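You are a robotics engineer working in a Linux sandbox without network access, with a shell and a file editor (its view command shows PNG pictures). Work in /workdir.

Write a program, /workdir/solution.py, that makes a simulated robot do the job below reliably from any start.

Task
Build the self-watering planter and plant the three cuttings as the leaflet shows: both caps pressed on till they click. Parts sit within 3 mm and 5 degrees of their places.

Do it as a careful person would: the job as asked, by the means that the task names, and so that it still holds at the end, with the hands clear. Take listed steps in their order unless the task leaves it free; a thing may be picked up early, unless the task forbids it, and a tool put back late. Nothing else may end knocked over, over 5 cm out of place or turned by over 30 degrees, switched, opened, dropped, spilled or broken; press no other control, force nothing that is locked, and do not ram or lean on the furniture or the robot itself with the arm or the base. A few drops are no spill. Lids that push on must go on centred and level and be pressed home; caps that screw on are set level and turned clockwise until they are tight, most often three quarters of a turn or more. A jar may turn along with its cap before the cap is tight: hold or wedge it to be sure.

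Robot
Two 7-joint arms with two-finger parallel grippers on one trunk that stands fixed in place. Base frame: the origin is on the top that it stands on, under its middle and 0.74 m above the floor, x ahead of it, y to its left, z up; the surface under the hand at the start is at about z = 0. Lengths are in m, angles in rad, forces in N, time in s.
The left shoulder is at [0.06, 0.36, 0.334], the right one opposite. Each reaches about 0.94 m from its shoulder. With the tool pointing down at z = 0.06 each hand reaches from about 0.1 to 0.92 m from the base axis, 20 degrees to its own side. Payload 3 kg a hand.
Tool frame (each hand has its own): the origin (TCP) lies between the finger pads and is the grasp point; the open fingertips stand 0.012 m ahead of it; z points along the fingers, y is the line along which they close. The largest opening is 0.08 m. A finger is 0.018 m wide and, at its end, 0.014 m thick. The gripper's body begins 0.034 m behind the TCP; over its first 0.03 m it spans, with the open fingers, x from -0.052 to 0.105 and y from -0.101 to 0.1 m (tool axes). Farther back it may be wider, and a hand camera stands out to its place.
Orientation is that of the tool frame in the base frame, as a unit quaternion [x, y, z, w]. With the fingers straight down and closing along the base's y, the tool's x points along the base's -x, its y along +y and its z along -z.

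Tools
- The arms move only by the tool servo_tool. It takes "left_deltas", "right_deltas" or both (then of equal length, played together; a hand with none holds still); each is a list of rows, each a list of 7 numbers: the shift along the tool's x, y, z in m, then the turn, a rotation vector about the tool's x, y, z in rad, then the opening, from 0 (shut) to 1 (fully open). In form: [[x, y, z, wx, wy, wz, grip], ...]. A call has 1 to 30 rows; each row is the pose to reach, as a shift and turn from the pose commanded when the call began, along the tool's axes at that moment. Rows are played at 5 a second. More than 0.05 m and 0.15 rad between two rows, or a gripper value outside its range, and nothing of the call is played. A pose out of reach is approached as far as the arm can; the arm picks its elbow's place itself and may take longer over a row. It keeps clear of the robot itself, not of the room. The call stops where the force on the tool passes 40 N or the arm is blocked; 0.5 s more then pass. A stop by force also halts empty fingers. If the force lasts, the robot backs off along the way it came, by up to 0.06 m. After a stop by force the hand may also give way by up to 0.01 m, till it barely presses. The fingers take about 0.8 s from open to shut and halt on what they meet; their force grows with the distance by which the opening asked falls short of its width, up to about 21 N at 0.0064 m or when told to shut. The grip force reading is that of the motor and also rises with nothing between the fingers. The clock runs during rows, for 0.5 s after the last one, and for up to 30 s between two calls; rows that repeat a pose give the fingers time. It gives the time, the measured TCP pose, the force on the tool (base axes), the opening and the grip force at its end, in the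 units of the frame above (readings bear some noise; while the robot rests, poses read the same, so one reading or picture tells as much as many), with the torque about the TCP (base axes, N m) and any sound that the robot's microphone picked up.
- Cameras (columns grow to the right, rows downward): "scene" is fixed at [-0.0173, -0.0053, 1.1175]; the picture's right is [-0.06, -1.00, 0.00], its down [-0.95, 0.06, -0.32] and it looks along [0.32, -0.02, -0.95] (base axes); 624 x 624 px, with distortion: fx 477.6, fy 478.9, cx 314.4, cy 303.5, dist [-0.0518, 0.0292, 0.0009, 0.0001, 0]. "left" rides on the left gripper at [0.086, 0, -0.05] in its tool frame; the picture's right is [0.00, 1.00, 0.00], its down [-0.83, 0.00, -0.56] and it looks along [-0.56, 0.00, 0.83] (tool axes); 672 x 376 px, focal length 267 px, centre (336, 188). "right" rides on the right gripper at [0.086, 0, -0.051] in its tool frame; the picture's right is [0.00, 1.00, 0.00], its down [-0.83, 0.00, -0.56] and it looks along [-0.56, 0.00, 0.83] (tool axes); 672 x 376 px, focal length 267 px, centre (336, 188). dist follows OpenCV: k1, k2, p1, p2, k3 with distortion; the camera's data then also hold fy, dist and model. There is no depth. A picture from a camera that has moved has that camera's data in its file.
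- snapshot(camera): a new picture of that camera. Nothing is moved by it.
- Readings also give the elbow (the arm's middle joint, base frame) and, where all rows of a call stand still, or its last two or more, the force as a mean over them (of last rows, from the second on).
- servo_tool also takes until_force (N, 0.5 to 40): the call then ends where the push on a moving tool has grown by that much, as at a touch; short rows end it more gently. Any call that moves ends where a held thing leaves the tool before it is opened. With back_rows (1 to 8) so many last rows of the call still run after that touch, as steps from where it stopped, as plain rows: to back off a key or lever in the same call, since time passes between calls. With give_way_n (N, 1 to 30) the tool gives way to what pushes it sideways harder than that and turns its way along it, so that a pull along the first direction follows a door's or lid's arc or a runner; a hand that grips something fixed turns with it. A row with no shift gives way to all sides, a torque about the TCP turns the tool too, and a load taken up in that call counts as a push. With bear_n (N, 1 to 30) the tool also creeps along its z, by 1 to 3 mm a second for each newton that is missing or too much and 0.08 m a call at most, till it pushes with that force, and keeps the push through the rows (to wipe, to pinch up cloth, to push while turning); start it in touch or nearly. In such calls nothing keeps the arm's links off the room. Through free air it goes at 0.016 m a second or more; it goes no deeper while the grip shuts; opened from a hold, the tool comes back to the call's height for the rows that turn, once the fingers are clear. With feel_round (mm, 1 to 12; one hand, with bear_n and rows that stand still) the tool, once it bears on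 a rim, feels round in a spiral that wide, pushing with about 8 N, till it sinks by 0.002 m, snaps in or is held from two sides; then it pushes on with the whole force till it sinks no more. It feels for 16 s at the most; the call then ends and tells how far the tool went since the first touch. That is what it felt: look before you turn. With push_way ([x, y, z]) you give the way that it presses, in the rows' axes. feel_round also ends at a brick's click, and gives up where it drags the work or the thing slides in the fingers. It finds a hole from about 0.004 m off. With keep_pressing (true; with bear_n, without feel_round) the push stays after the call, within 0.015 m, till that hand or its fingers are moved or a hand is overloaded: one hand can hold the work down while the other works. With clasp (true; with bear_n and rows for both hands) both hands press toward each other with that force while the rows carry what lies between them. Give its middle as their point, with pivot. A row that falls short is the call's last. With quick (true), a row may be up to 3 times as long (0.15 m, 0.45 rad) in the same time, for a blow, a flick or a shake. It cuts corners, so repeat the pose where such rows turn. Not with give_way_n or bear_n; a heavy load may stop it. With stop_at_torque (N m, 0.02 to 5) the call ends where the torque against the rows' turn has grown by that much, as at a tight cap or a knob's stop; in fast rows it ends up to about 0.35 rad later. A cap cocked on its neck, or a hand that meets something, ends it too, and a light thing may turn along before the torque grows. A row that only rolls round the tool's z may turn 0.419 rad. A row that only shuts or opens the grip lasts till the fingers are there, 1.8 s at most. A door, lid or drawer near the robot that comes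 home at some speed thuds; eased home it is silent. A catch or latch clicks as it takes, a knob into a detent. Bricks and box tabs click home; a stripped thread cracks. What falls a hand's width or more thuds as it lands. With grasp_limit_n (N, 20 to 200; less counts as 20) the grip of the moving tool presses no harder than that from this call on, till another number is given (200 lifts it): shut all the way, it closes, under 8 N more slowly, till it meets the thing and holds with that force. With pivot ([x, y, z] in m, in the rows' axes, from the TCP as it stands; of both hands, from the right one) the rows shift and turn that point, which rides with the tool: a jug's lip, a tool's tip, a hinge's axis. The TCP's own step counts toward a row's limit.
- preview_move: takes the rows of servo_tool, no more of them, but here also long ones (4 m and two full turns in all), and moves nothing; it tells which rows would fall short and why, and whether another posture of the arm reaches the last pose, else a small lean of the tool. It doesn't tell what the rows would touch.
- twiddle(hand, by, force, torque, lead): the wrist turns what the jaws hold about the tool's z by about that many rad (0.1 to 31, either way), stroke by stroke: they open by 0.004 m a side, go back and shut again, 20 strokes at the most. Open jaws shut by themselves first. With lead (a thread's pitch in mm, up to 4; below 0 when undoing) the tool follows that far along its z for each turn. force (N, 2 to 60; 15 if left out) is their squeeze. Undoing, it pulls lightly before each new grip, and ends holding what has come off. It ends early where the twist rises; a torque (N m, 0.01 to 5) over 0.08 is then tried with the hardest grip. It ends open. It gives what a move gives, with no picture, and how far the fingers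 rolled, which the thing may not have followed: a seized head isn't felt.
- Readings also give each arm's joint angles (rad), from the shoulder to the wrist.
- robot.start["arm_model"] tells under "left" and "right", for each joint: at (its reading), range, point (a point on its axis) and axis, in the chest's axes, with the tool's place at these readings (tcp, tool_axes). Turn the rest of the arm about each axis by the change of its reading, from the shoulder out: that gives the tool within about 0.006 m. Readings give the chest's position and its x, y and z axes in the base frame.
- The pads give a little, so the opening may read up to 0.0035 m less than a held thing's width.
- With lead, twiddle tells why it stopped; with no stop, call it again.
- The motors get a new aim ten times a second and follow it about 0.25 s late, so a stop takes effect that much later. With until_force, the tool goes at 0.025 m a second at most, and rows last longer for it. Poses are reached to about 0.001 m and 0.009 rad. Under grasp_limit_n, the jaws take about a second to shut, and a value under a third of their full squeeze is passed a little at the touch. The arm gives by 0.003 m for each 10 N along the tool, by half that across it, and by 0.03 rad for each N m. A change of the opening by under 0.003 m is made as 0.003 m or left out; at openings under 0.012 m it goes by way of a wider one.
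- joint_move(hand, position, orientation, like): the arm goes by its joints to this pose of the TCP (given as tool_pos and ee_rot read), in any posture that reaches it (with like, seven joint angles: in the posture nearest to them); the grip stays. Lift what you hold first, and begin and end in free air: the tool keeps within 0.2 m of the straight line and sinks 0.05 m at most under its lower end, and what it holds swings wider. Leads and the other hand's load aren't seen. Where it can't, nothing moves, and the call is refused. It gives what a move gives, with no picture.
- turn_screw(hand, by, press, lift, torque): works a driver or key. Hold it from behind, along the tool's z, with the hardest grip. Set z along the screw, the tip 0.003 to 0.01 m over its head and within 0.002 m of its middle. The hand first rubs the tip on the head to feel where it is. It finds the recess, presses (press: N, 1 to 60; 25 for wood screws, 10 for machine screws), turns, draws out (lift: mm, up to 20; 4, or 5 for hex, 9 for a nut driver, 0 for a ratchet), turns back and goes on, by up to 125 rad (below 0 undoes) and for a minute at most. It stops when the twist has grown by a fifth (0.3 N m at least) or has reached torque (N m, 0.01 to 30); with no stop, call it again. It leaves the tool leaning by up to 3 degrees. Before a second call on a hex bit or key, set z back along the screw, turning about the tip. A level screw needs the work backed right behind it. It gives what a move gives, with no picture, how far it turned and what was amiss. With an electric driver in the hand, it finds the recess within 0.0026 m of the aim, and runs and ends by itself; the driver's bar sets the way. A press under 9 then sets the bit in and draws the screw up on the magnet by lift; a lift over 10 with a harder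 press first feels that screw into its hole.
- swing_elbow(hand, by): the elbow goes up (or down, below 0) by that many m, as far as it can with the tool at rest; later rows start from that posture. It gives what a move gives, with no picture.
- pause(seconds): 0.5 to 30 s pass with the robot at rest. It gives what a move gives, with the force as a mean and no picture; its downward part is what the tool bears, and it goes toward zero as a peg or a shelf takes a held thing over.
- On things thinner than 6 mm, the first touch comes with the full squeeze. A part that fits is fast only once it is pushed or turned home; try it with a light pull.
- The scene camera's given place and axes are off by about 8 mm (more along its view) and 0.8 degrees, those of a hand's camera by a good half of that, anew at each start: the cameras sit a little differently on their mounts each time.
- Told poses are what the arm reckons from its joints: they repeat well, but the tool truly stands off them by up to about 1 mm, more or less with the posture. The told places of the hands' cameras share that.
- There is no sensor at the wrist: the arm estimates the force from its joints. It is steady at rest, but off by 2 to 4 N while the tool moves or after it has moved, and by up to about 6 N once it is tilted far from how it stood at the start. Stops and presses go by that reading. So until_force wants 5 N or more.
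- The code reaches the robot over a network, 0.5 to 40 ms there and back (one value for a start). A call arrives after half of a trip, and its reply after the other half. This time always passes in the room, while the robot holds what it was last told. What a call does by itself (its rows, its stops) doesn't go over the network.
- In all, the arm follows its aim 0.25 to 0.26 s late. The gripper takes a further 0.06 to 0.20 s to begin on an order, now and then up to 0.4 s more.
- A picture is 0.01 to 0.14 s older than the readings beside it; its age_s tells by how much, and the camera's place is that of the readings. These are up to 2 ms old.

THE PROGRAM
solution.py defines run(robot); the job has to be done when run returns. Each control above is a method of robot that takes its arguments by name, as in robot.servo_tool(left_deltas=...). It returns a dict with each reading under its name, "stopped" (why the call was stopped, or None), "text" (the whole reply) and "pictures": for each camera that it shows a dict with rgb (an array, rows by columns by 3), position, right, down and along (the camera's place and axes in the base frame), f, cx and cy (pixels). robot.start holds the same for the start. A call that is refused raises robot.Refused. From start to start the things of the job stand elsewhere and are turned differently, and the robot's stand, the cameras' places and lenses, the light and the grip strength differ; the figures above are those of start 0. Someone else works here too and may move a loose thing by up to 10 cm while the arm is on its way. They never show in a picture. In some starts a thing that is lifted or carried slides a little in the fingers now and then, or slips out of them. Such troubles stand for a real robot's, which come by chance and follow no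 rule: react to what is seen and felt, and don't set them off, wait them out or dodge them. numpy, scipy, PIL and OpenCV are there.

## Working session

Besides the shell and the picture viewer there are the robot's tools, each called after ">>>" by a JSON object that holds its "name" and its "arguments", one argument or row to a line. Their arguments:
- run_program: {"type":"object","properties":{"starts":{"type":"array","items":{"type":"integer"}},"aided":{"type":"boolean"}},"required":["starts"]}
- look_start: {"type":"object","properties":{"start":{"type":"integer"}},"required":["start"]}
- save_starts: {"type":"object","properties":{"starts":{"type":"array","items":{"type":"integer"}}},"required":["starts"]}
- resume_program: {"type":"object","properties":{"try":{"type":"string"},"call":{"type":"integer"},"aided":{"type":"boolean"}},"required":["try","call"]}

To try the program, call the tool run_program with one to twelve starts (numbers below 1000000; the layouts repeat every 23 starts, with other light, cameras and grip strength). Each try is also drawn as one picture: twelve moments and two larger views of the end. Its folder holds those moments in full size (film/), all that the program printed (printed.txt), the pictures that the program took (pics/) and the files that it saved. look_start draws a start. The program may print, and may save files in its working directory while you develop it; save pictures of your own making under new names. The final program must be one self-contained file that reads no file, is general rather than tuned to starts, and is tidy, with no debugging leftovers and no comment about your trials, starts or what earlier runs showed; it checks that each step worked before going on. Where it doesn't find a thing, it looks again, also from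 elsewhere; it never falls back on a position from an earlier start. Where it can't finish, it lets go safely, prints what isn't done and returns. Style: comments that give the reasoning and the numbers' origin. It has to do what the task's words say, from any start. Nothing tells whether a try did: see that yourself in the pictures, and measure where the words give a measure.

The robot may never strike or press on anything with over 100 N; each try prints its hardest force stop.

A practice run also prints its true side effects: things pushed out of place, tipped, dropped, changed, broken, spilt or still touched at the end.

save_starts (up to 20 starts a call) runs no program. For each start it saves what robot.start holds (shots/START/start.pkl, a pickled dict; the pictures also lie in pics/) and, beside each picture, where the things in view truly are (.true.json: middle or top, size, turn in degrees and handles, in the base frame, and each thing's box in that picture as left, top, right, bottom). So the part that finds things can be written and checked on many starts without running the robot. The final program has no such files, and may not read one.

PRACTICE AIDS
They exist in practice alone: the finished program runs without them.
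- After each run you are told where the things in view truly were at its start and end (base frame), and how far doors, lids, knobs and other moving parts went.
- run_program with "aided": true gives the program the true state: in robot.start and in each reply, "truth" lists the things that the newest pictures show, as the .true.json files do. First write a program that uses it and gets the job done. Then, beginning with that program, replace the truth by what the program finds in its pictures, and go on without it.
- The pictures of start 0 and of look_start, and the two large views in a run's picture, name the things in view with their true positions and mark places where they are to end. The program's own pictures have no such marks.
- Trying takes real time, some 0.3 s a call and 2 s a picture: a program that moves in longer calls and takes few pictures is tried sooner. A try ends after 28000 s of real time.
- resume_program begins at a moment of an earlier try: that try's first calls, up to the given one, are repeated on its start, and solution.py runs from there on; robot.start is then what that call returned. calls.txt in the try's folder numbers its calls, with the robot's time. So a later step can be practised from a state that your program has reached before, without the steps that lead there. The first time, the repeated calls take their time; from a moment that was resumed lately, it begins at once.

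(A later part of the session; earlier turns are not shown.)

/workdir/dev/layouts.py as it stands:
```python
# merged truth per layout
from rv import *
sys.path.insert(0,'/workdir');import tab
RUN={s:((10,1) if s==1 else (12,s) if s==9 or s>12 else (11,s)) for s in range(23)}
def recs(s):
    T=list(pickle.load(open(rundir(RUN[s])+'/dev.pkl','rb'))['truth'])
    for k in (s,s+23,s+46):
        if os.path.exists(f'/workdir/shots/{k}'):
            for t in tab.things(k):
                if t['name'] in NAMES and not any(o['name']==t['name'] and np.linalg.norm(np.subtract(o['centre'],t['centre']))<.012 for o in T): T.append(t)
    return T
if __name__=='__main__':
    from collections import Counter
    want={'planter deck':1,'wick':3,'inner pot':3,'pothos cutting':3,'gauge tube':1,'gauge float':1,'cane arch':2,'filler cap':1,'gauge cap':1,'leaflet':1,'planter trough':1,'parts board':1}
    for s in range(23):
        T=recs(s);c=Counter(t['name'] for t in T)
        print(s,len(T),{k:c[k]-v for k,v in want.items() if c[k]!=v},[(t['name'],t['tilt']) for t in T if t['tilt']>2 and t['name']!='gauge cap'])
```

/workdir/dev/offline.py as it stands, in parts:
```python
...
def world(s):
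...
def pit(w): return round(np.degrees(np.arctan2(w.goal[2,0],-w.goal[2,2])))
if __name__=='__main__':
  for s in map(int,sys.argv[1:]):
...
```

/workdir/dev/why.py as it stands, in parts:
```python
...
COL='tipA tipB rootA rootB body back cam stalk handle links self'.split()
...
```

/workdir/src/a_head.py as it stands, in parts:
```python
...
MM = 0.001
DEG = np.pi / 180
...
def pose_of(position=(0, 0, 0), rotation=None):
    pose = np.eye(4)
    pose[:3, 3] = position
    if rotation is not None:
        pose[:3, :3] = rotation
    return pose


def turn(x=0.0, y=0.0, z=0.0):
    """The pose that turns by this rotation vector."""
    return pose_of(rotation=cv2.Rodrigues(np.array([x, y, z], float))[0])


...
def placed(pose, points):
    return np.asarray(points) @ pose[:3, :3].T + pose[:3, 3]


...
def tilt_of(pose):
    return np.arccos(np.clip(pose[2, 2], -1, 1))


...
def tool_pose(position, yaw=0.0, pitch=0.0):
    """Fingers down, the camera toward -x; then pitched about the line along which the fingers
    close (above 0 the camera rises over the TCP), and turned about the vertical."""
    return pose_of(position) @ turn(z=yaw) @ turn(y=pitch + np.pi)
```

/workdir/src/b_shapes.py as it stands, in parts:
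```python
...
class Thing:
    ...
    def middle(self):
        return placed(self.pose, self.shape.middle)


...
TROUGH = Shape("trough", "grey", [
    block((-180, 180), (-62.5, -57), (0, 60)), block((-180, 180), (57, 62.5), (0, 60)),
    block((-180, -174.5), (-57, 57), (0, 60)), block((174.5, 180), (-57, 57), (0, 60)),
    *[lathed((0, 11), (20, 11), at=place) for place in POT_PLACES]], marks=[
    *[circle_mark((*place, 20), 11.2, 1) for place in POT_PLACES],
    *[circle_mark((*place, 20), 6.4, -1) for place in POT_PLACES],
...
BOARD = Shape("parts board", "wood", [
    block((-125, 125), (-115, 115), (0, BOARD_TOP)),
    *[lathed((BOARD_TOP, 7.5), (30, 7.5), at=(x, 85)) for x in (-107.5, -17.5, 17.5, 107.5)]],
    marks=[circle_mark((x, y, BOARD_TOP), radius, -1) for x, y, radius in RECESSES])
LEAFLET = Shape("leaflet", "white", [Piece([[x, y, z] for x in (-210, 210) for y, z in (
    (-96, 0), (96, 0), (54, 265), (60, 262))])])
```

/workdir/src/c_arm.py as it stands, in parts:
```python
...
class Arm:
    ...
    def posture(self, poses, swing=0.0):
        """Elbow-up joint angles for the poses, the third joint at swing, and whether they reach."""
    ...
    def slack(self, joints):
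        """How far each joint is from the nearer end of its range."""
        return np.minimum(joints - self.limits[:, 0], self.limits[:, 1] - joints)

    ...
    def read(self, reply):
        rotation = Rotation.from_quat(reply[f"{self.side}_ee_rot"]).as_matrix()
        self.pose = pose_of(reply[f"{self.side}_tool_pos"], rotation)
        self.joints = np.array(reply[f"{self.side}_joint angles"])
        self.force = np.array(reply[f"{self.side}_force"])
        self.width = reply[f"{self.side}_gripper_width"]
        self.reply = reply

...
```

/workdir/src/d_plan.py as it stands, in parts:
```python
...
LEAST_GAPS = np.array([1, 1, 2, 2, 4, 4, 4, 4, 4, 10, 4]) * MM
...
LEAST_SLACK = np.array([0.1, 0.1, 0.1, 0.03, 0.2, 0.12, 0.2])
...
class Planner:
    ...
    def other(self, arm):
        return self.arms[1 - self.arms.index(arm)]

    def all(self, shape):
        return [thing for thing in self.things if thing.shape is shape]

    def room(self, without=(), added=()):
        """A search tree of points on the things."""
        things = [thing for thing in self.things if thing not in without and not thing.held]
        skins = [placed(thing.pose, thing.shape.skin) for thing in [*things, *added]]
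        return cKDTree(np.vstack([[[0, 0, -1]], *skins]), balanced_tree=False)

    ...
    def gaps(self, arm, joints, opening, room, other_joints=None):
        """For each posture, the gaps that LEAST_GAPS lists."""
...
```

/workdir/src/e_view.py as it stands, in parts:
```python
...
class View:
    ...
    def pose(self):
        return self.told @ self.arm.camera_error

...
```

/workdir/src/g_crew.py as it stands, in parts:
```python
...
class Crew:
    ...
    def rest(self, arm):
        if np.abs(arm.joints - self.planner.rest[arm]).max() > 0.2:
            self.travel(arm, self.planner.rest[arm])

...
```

```bash
cd /workdir; cat > dev/study.py <<'EOF'
from offline import *
from why import COL
rng=np.random.default_rng(0)
def study(P,t,label,roll=0,off=.005,rise=.008,without=(),turnrest=True,N=6000):
    R=P.room(without);g=t.shape.grips[0];best=[]
    for a in P.arms:
        o=P.other(a);rest=P.rest[o].copy()
        if turnrest:
            d=t.middle-o.base
            if np.linalg.norm(d)<.25: rest=np.array([np.sign(o.axes[0,2])*np.arctan2(d[1],d[0]),-.3,0,.6,0,1,0])
        pt=placed(t.pose,g.point);lying=tilt_of(t.pose)>1
        X=np.c_[rng.uniform(-np.pi,np.pi,N),rng.uniform(-45,70,N)*DEG,rng.uniform(-1,1,(N,2)),rng.uniform(0,1,N),rng.uniform(-1.3,1.3,N)]
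        if lying: X[:,0]=np.arctan2(t.pose[1,2],t.pose[0,2])+np.pi*rng.integers(0,2,N)
        def ev(X):
            G=[]
            for yaw,p,r,x,z,sw in X:
                c=.012*np.cos(p)+.009*abs(np.sin(p));q=pt.copy();q[2]=max(q[2]-.012,.002)+c+z*rise*(not lying or .3)
                G.append(tool_pose(q,yaw,p)@turn(x=r*roll)@pose_of([x*off,0,0]))
            G=np.array(G);q,ok=a.posture(G,X[:,5]);m=np.full((len(X),18),-1.)
            ok&=(a.slack(q)>0).all(1)
            if ok.any(): m[ok]=np.c_[P.gaps(a,q[ok],g.width+.012,R,rest)-LEAST_GAPS,(a.slack(q[ok])-LEAST_SLACK)*.2]
            return m
        m=ev(X)
        for it in range(6):
            s=m[:,2:].min(1)+.01*m.clip(-1,.005).sum(1);k=np.argsort(-s)[:30];Y=np.repeat(X[k],15,0);Y+=rng.normal(size=Y.shape)*[.1*(not lying),.06,.3,.3,.3,.15]*.8**it;Y[:,2:4]=Y[:,2:4].clip(-1,1);Y[:,4]=Y[:,4].clip(0,1);Y[:,5]=Y[:,5].clip(-1.3,1.3)
            X=np.vstack([X[k],Y]);m=np.vstack([m[k],ev(Y)])
        k=m[:,2:].min(1).argmax();names=COL+[f'j{i+1}' for i in range(7)];x=X[k]
        best.append(f"{a.side[0]} {m[k,2:].min()*1e3:5.1f} y{x[0]/DEG:.0f} p{x[1]/DEG:.0f} r{x[2]*roll/DEG:.0f} x{x[3]*off*1e3:.0f} z{x[4]*rise*1e3:.0f} s{x[5]:.1f} "+','.join(names[2+i] for i in np.argsort(m[k,2:])[:2]))
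    print('   ',label,' | '.join(best),flush=True)
if __name__=='__main__':
  for a in sys.argv[1:]:
    s,x,y=map(int,a.split(','));P=world(s);t=min(P.things,key=lambda t:np.linalg.norm(t.middle[:2]-np.array([x,y])*MM));print(a,t.shape.name)
    loose=[o for o in P.things if o is not t and o.shape not in(TROUGH,BOARD,LEAFLET)]
    study(P,t,'plain ',off=0,rise=0,N=2500);study(P,t,'offs  ',N=2500);study(P,t,'noblk ',without=loose,N=2500);study(P,t,'roll  ',roll=.3,N=2500)
EOF
pkill -f offline.py; export OMP_NUM_THREADS=1 OPENBLAS_NUM_THREADS=1
(./py dev/study.py 13,118,-246 8,178,-315 7,145,-268 7,103,-94 3,157,-269 9,101,-242 > /tmp/s1.txt &); ./py dev/study.py 4,96,238 1,179,372 10,181,271 16,152,239 0,535,-271 0,504,-218 > /tmp/s2.txt; sleep 10; cat /tmp/s1.txt /tmp/s2.txt
```

```text
13,118,-246 wick
4,96,238 filler capTraceback (most recent call last):
  File "/workdir/dev/study.py", line 34, in <module>
    study(P,t,'plain ',off=0,rise=0,N=2500);study(P,t,'offs  ',N=2500);study(P,t,'noblk ',without=loose,N=2500);study(P,t,'roll  ',roll=.3,N=2500)
    ~~~~~^^^^^^^^^^^^^^^^^^^^^^^^^^^^^^^^^^
  File "/workdir/dev/study.py", line 23, in study
    m=ev(X)
  File "/workdir/dev/study.py", line 19, in ev
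    G=np.array(G);q,ok=a.posture(G,X[:,5]);m=np.full((len(X),18),-1.)
                       ~~~~~~~~~^^^^^^^^^^
  File "/workdir/src/c_arm.py", line 98, in posture
    seeds = np.tile([0, 0, swing, 2.2, 0, 1.3, 0], (len(poses), 1))
    c = _nx.array(A, copy=None, subok=True, ndmin=d)
ValueError: setting an array element with a sequence. The requested array has an inhomogeneous shape after 1 dimensions. The detected shape was (7,) + inhomogeneous part.
Traceback (most recent call last):
  File "/workdir/dev/study.py", line 34, in <module>
    study(P,t,'plain ',off=0,rise=0,N=2500);study(P,t,'offs  ',N=2500);study(P,t,'noblk ',without=loose,N=2500);study(P,t,'roll  ',roll=.3,N=2500)
    ~~~~~^^^^^^^^^^^^^^^^^^^^^^^^^^^^^^^^^^
  File "/workdir/dev/study.py", line 23, in study
    m=ev(X)
  File "/workdir/dev/study.py", line 19, in ev
    G=np.array(G);q,ok=a.posture(G,X[:,5]);m=np.full((len(X),18),-1.)
                       ~~~~~~~~~^^^^^^^^^^
  File "/workdir/src/c_arm.py", line 98, in posture
    seeds = np.tile([0, 0, swing, 2.2, 0, 1.3, 0], (len(poses), 1))
ValueError: setting an array element with a sequence. The requested array has an inhomogeneous shape after 1 dimensions. The detected shape was (7,) + inhomogeneous part.
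```

```bash
cd /workdir; python3 - <<'EOF'
s=open('src/c_arm.py').read()
s=s.replace("""        seeds = np.tile([0, 0, swing, 2.2, 0, 1.3, 0], (len(poses), 1))
        seeds[:, 0] = sign * bearing - swing
""","""        seeds = np.tile([0, 0, 0, 2.2, 0, 1.3, 0], (len(poses), 1))
        seeds[:, 0], seeds[:, 2] = sign * bearing - swing, swing
""")
open('src/c_arm.py','w').write(s)
EOF
export OMP_NUM_THREADS=1 OPENBLAS_NUM_THREADS=1
(./py dev/study.py 13,118,-246 8,178,-315 7,145,-268 7,103,-94 3,157,-269 9,101,-242 > /tmp/s1.txt &); ./py dev/study.py 4,96,238 1,179,372 10,181,271 16,152,239 0,535,-271 0,504,-218 > /tmp/s2.txt; sleep 10; cat /tmp/s1.txt /tmp/s2.txt
```

```text
13,118,-246 wick
    plain  l   9.1 y-105 p-27 r0 x-0 z0 s1.0 self,stalk | r  -4.0 y51 p54 r-0 x0 z0 s-0.8 body,self
    offs   l  10.9 y-107 p-24 r-0 x5 z8 s0.5 body,stalk | r  -4.0 y72 p58 r-0 x4 z7 s0.1 body,links
    noblk  l  17.5 y-116 p-28 r-0 x5 z8 s0.6 rootB,rootA | r  15.5 y61 p52 r-0 x-5 z8 s-0.5 rootA,self
    roll   l  15.1 y-99 p-25 r14 x5 z8 s-0.1 self,body | r   2.3 y6 p43 r17 x-5 z8 s0.0 self,body
8,178,-315 wick
    plain  l   2.0 y172 p-24 r0 x0 z0 s1.0 self,cam | r   0.8 y50 p48 r-0 x-0 z0 s0.4 self,body
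    offs   l   4.7 y-126 p-27 r0 x5 z8 s1.1 body,self | r   3.5 y53 p48 r0 x-5 z8 s-0.7 body,self
    noblk  l  12.8 y-160 p-25 r-0 x5 z8 s1.2 cam,self | r   9.1 y21 p52 r0 x5 z8 s-0.5 back,self
    roll   l   7.8 y174 p-18 r-17 x5 z8 s0.9 body,cam | r   3.3 y48 p50 r4 x-4 z8 s0.3 self,back
7,145,-268 wick
    plain  l   2.9 y-156 p-25 r0 x-0 z0 s0.1 self,body | r  -1.0 y79 p48 r-0 x-0 z0 s0.3 self,body
    offs   l   5.9 y-161 p-25 r-0 x5 z8 s0.1 self,body | r   1.9 y-98 p-40 r-0 x4 z8 s1.2 self,cam
    noblk  l  12.1 y-131 p-26 r0 x5 z8 s0.4 cam,self | r  11.3 y57 p52 r-0 x-5 z8 s0.1 self,back
    roll   l   6.6 y-161 p-23 r-4 x5 z6 s0.1 self,body | r   3.3 y91 p44 r-16 x-5 z8 s0.6 self,body
7,103,-94 wick
    plain  l   9.2 y110 p2 r-0 x0 z0 s1.1 stalk,body | r   9.2 y110 p3 r0 x-0 z0 s0.8 self,stalk
    offs   l  11.3 y113 p2 r0 x-5 z8 s0.8 stalk,body | r  11.5 y113 p2 r-0 x-5 z8 s0.5 body,stalk
    noblk  l  18.1 y-5 p21 r-0 x-0 z8 s0.2 rootA,rootB | r  18.1 y-4 p21 r-0 x0 z8 s0.0 rootA,rootB
    roll   l  15.7 y110 p7 r-11 x-1 z8 s0.9 rootB,cam | r  15.6 y109 p12 r-13 x5 z8 s0.4 rootB,cam
3,157,-269 wick
    plain  l   2.2 y-169 p-30 r-0 x-0 z0 s-0.1 cam,stalk | r  -4.0 y33 p46 r-0 x-0 z0 s0.8 back,body
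    offs   l   6.3 y-168 p-16 r-0 x5 z8 s0.7 self,cam | r   1.1 y45 p45 r0 x5 z8 s0.1 back,self
    noblk  l   6.3 y-168 p-16 r0 x5 z8 s0.3 self,cam | r   1.1 y44 p45 r-0 x5 z8 s-0.1 self,back
    roll   l   9.6 y-173 p-8 r-16 x5 z8 s0.8 self,cam | r   4.8 y38 p46 r16 x5 z8 s0.4 handle,links
9,101,-242 wick
    plain  l   0.0 y-110 p-19 r0 x0 z0 s1.0 self,body | r  -4.0 y94 p56 r-0 x0 z0 s0.7 body,self
    offs   l   5.2 y-115 p-20 r0 x5 z8 s0.8 body,self | r  -3.2 y-92 p-37 r-0 x-1 z3 s1.2 body,self
    noblk  l   5.2 y-114 p-20 r-0 x5 z8 s1.0 body,self | r  -4.0 y93 p49 r0 x-5 z8 s0.3 body,self
    roll   l  12.7 y-120 p-27 r-16 x5 z6 s1.2 cam,self | r   5.8 y35 p42 r17 x-5 z8 s-1.1 self,body
4,96,238 filler cap
    plain  l  -4.0 y-55 p49 r-0 x-0 z0 s0.8 handle,self | r   6.2 y119 p-28 r-0 x-0 z0 s0.3 cam,self
    offs   l  -2.4 y-38 p44 r-0 x-5 z3 s-0.7 self,handle | r  11.2 y122 p-28 r-0 x5 z8 s0.4 self,cam
    noblk  l   9.0 y-65 p50 r0 x-3 z8 s0.3 self,body | r  12.6 y113 p-28 r-0 x5 z8 s0.7 self,cam
    roll   l  -4.0 y-55 p50 r-0 x-5 z8 s-0.2 handle,body | r  12.4 y127 p-25 r17 x5 z8 s0.7 rootA,cam
1,179,372 filler cap
    plain  l  -4.0 y-12 p49 r0 x0 z0 s0.6 back,body | r  -1.0 y169 p-29 r0 x-0 z0 s0.5 self,cam
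    offs   l  -4.0 y-14 p49 r0 x-5 z8 s0.2 back,body | r   1.7 y168 p-27 r-0 x5 z8 s0.7 self,body
    noblk  l  -4.0 y-4 p51 r0 x3 z8 s-0.4 back,body | r   1.6 y168 p-28 r0 x4 z8 s1.0 self,cam
    roll   l  -4.0 y-19 p48 r12 x-5 z8 s0.2 back,body | r   1.7 y168 p-27 r-1 x4 z8 s1.3 body,self
10,181,271 pot
    plain  l   6.4 y180 p-40 r-0 x-0 z0 s-1.1 j4,body | r  15.0 y179 p-26 r-0 x0 z0 s0.5 rootA,rootB
    offs   l   9.3 y178 p-43 r-0 x-1 z8 s-1.1 j4,body | r  18.0 y172 p-25 r0 x-5 z8 s0.7 self,body
    noblk  l  10.1 y181 p-44 r-0 x-5 z8 s-1.2 cam,j4 | r  18.0 y172 p-25 r0 x-5 z8 s0.5 body,self
    roll   l  10.5 y-178 p-42 r8 x-4 z7 s-1.2 cam,j4 | r  19.0 y172 p-26 r2 x-4 z8 s-0.1 rootA,cam
16,152,239 gauge cap
    plain  l  -4.0 y302 p40 r0 x0 z0 s1.1 body,handle | r  -4.0 y302 p40 r-0 x-0 z0 s0.4 body,handle
    offs   l  -4.0 y302 p41 r-0 x5 z6 s0.4 body,self | r  -4.0 y302 p42 r0 x5 z4 s0.3 body,handle
    noblk  l  -4.0 y302 p42 r0 x4 z7 s0.4 body,handle | r  -4.0 y302 p41 r-0 x5 z1 s-0.1 body,self
    roll   l  -4.0 y302 p43 r0 x5 z1 s-0.9 body,handle | r   8.9 y122 p-19 r17 x-5 z8 s0.1 rootA,body
0,535,-271 wick
    plain  l   7.0 y174 p0 r-0 x0 z0 s-0.2 body,stalk | r   6.9 y174 p1 r-0 x0 z0 s0.4 body,stalk
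    offs   l   9.3 y172 p-3 r-0 x-5 z8 s-1.1 body,cam | r   9.3 y172 p-2 r-0 x-3 z8 s-0.6 body,cam
    noblk  l  17.8 y167 p21 r-0 x-5 z8 s0.0 rootA,rootB | r  17.7 y-97 p17 r0 x3 z8 s-1.2 rootB,rootA
    roll   l  11.5 y170 p7 r5 x1 z8 s0.1 body,cam | r  10.1 y169 p-1 r7 x-2 z8 s0.1 cam,body
0,504,-218 wick
    plain  l   1.9 y159 p-22 r-0 x-0 z0 s0.6 body,rootB | r   2.8 y162 p-27 r0 x0 z0 s0.3 body,links
    offs   l   3.0 y162 p-22 r0 x5 z2 s0.0 body,rootB | r   3.2 y163 p-24 r-0 x5 z4 s0.4 body,links
    noblk  l  18.0 y153 p20 r0 x-5 z8 s0.9 rootA,rootB | r  18.1 y154 p21 r0 x5 z8 s-0.3 rootA,rootB
    roll   l   9.9 y-112 p-2 r17 x-5 z6 s-0.9 cam,body | r  10.5 y165 p-26 r17 x4 z8 s0.6 body,rootB
```

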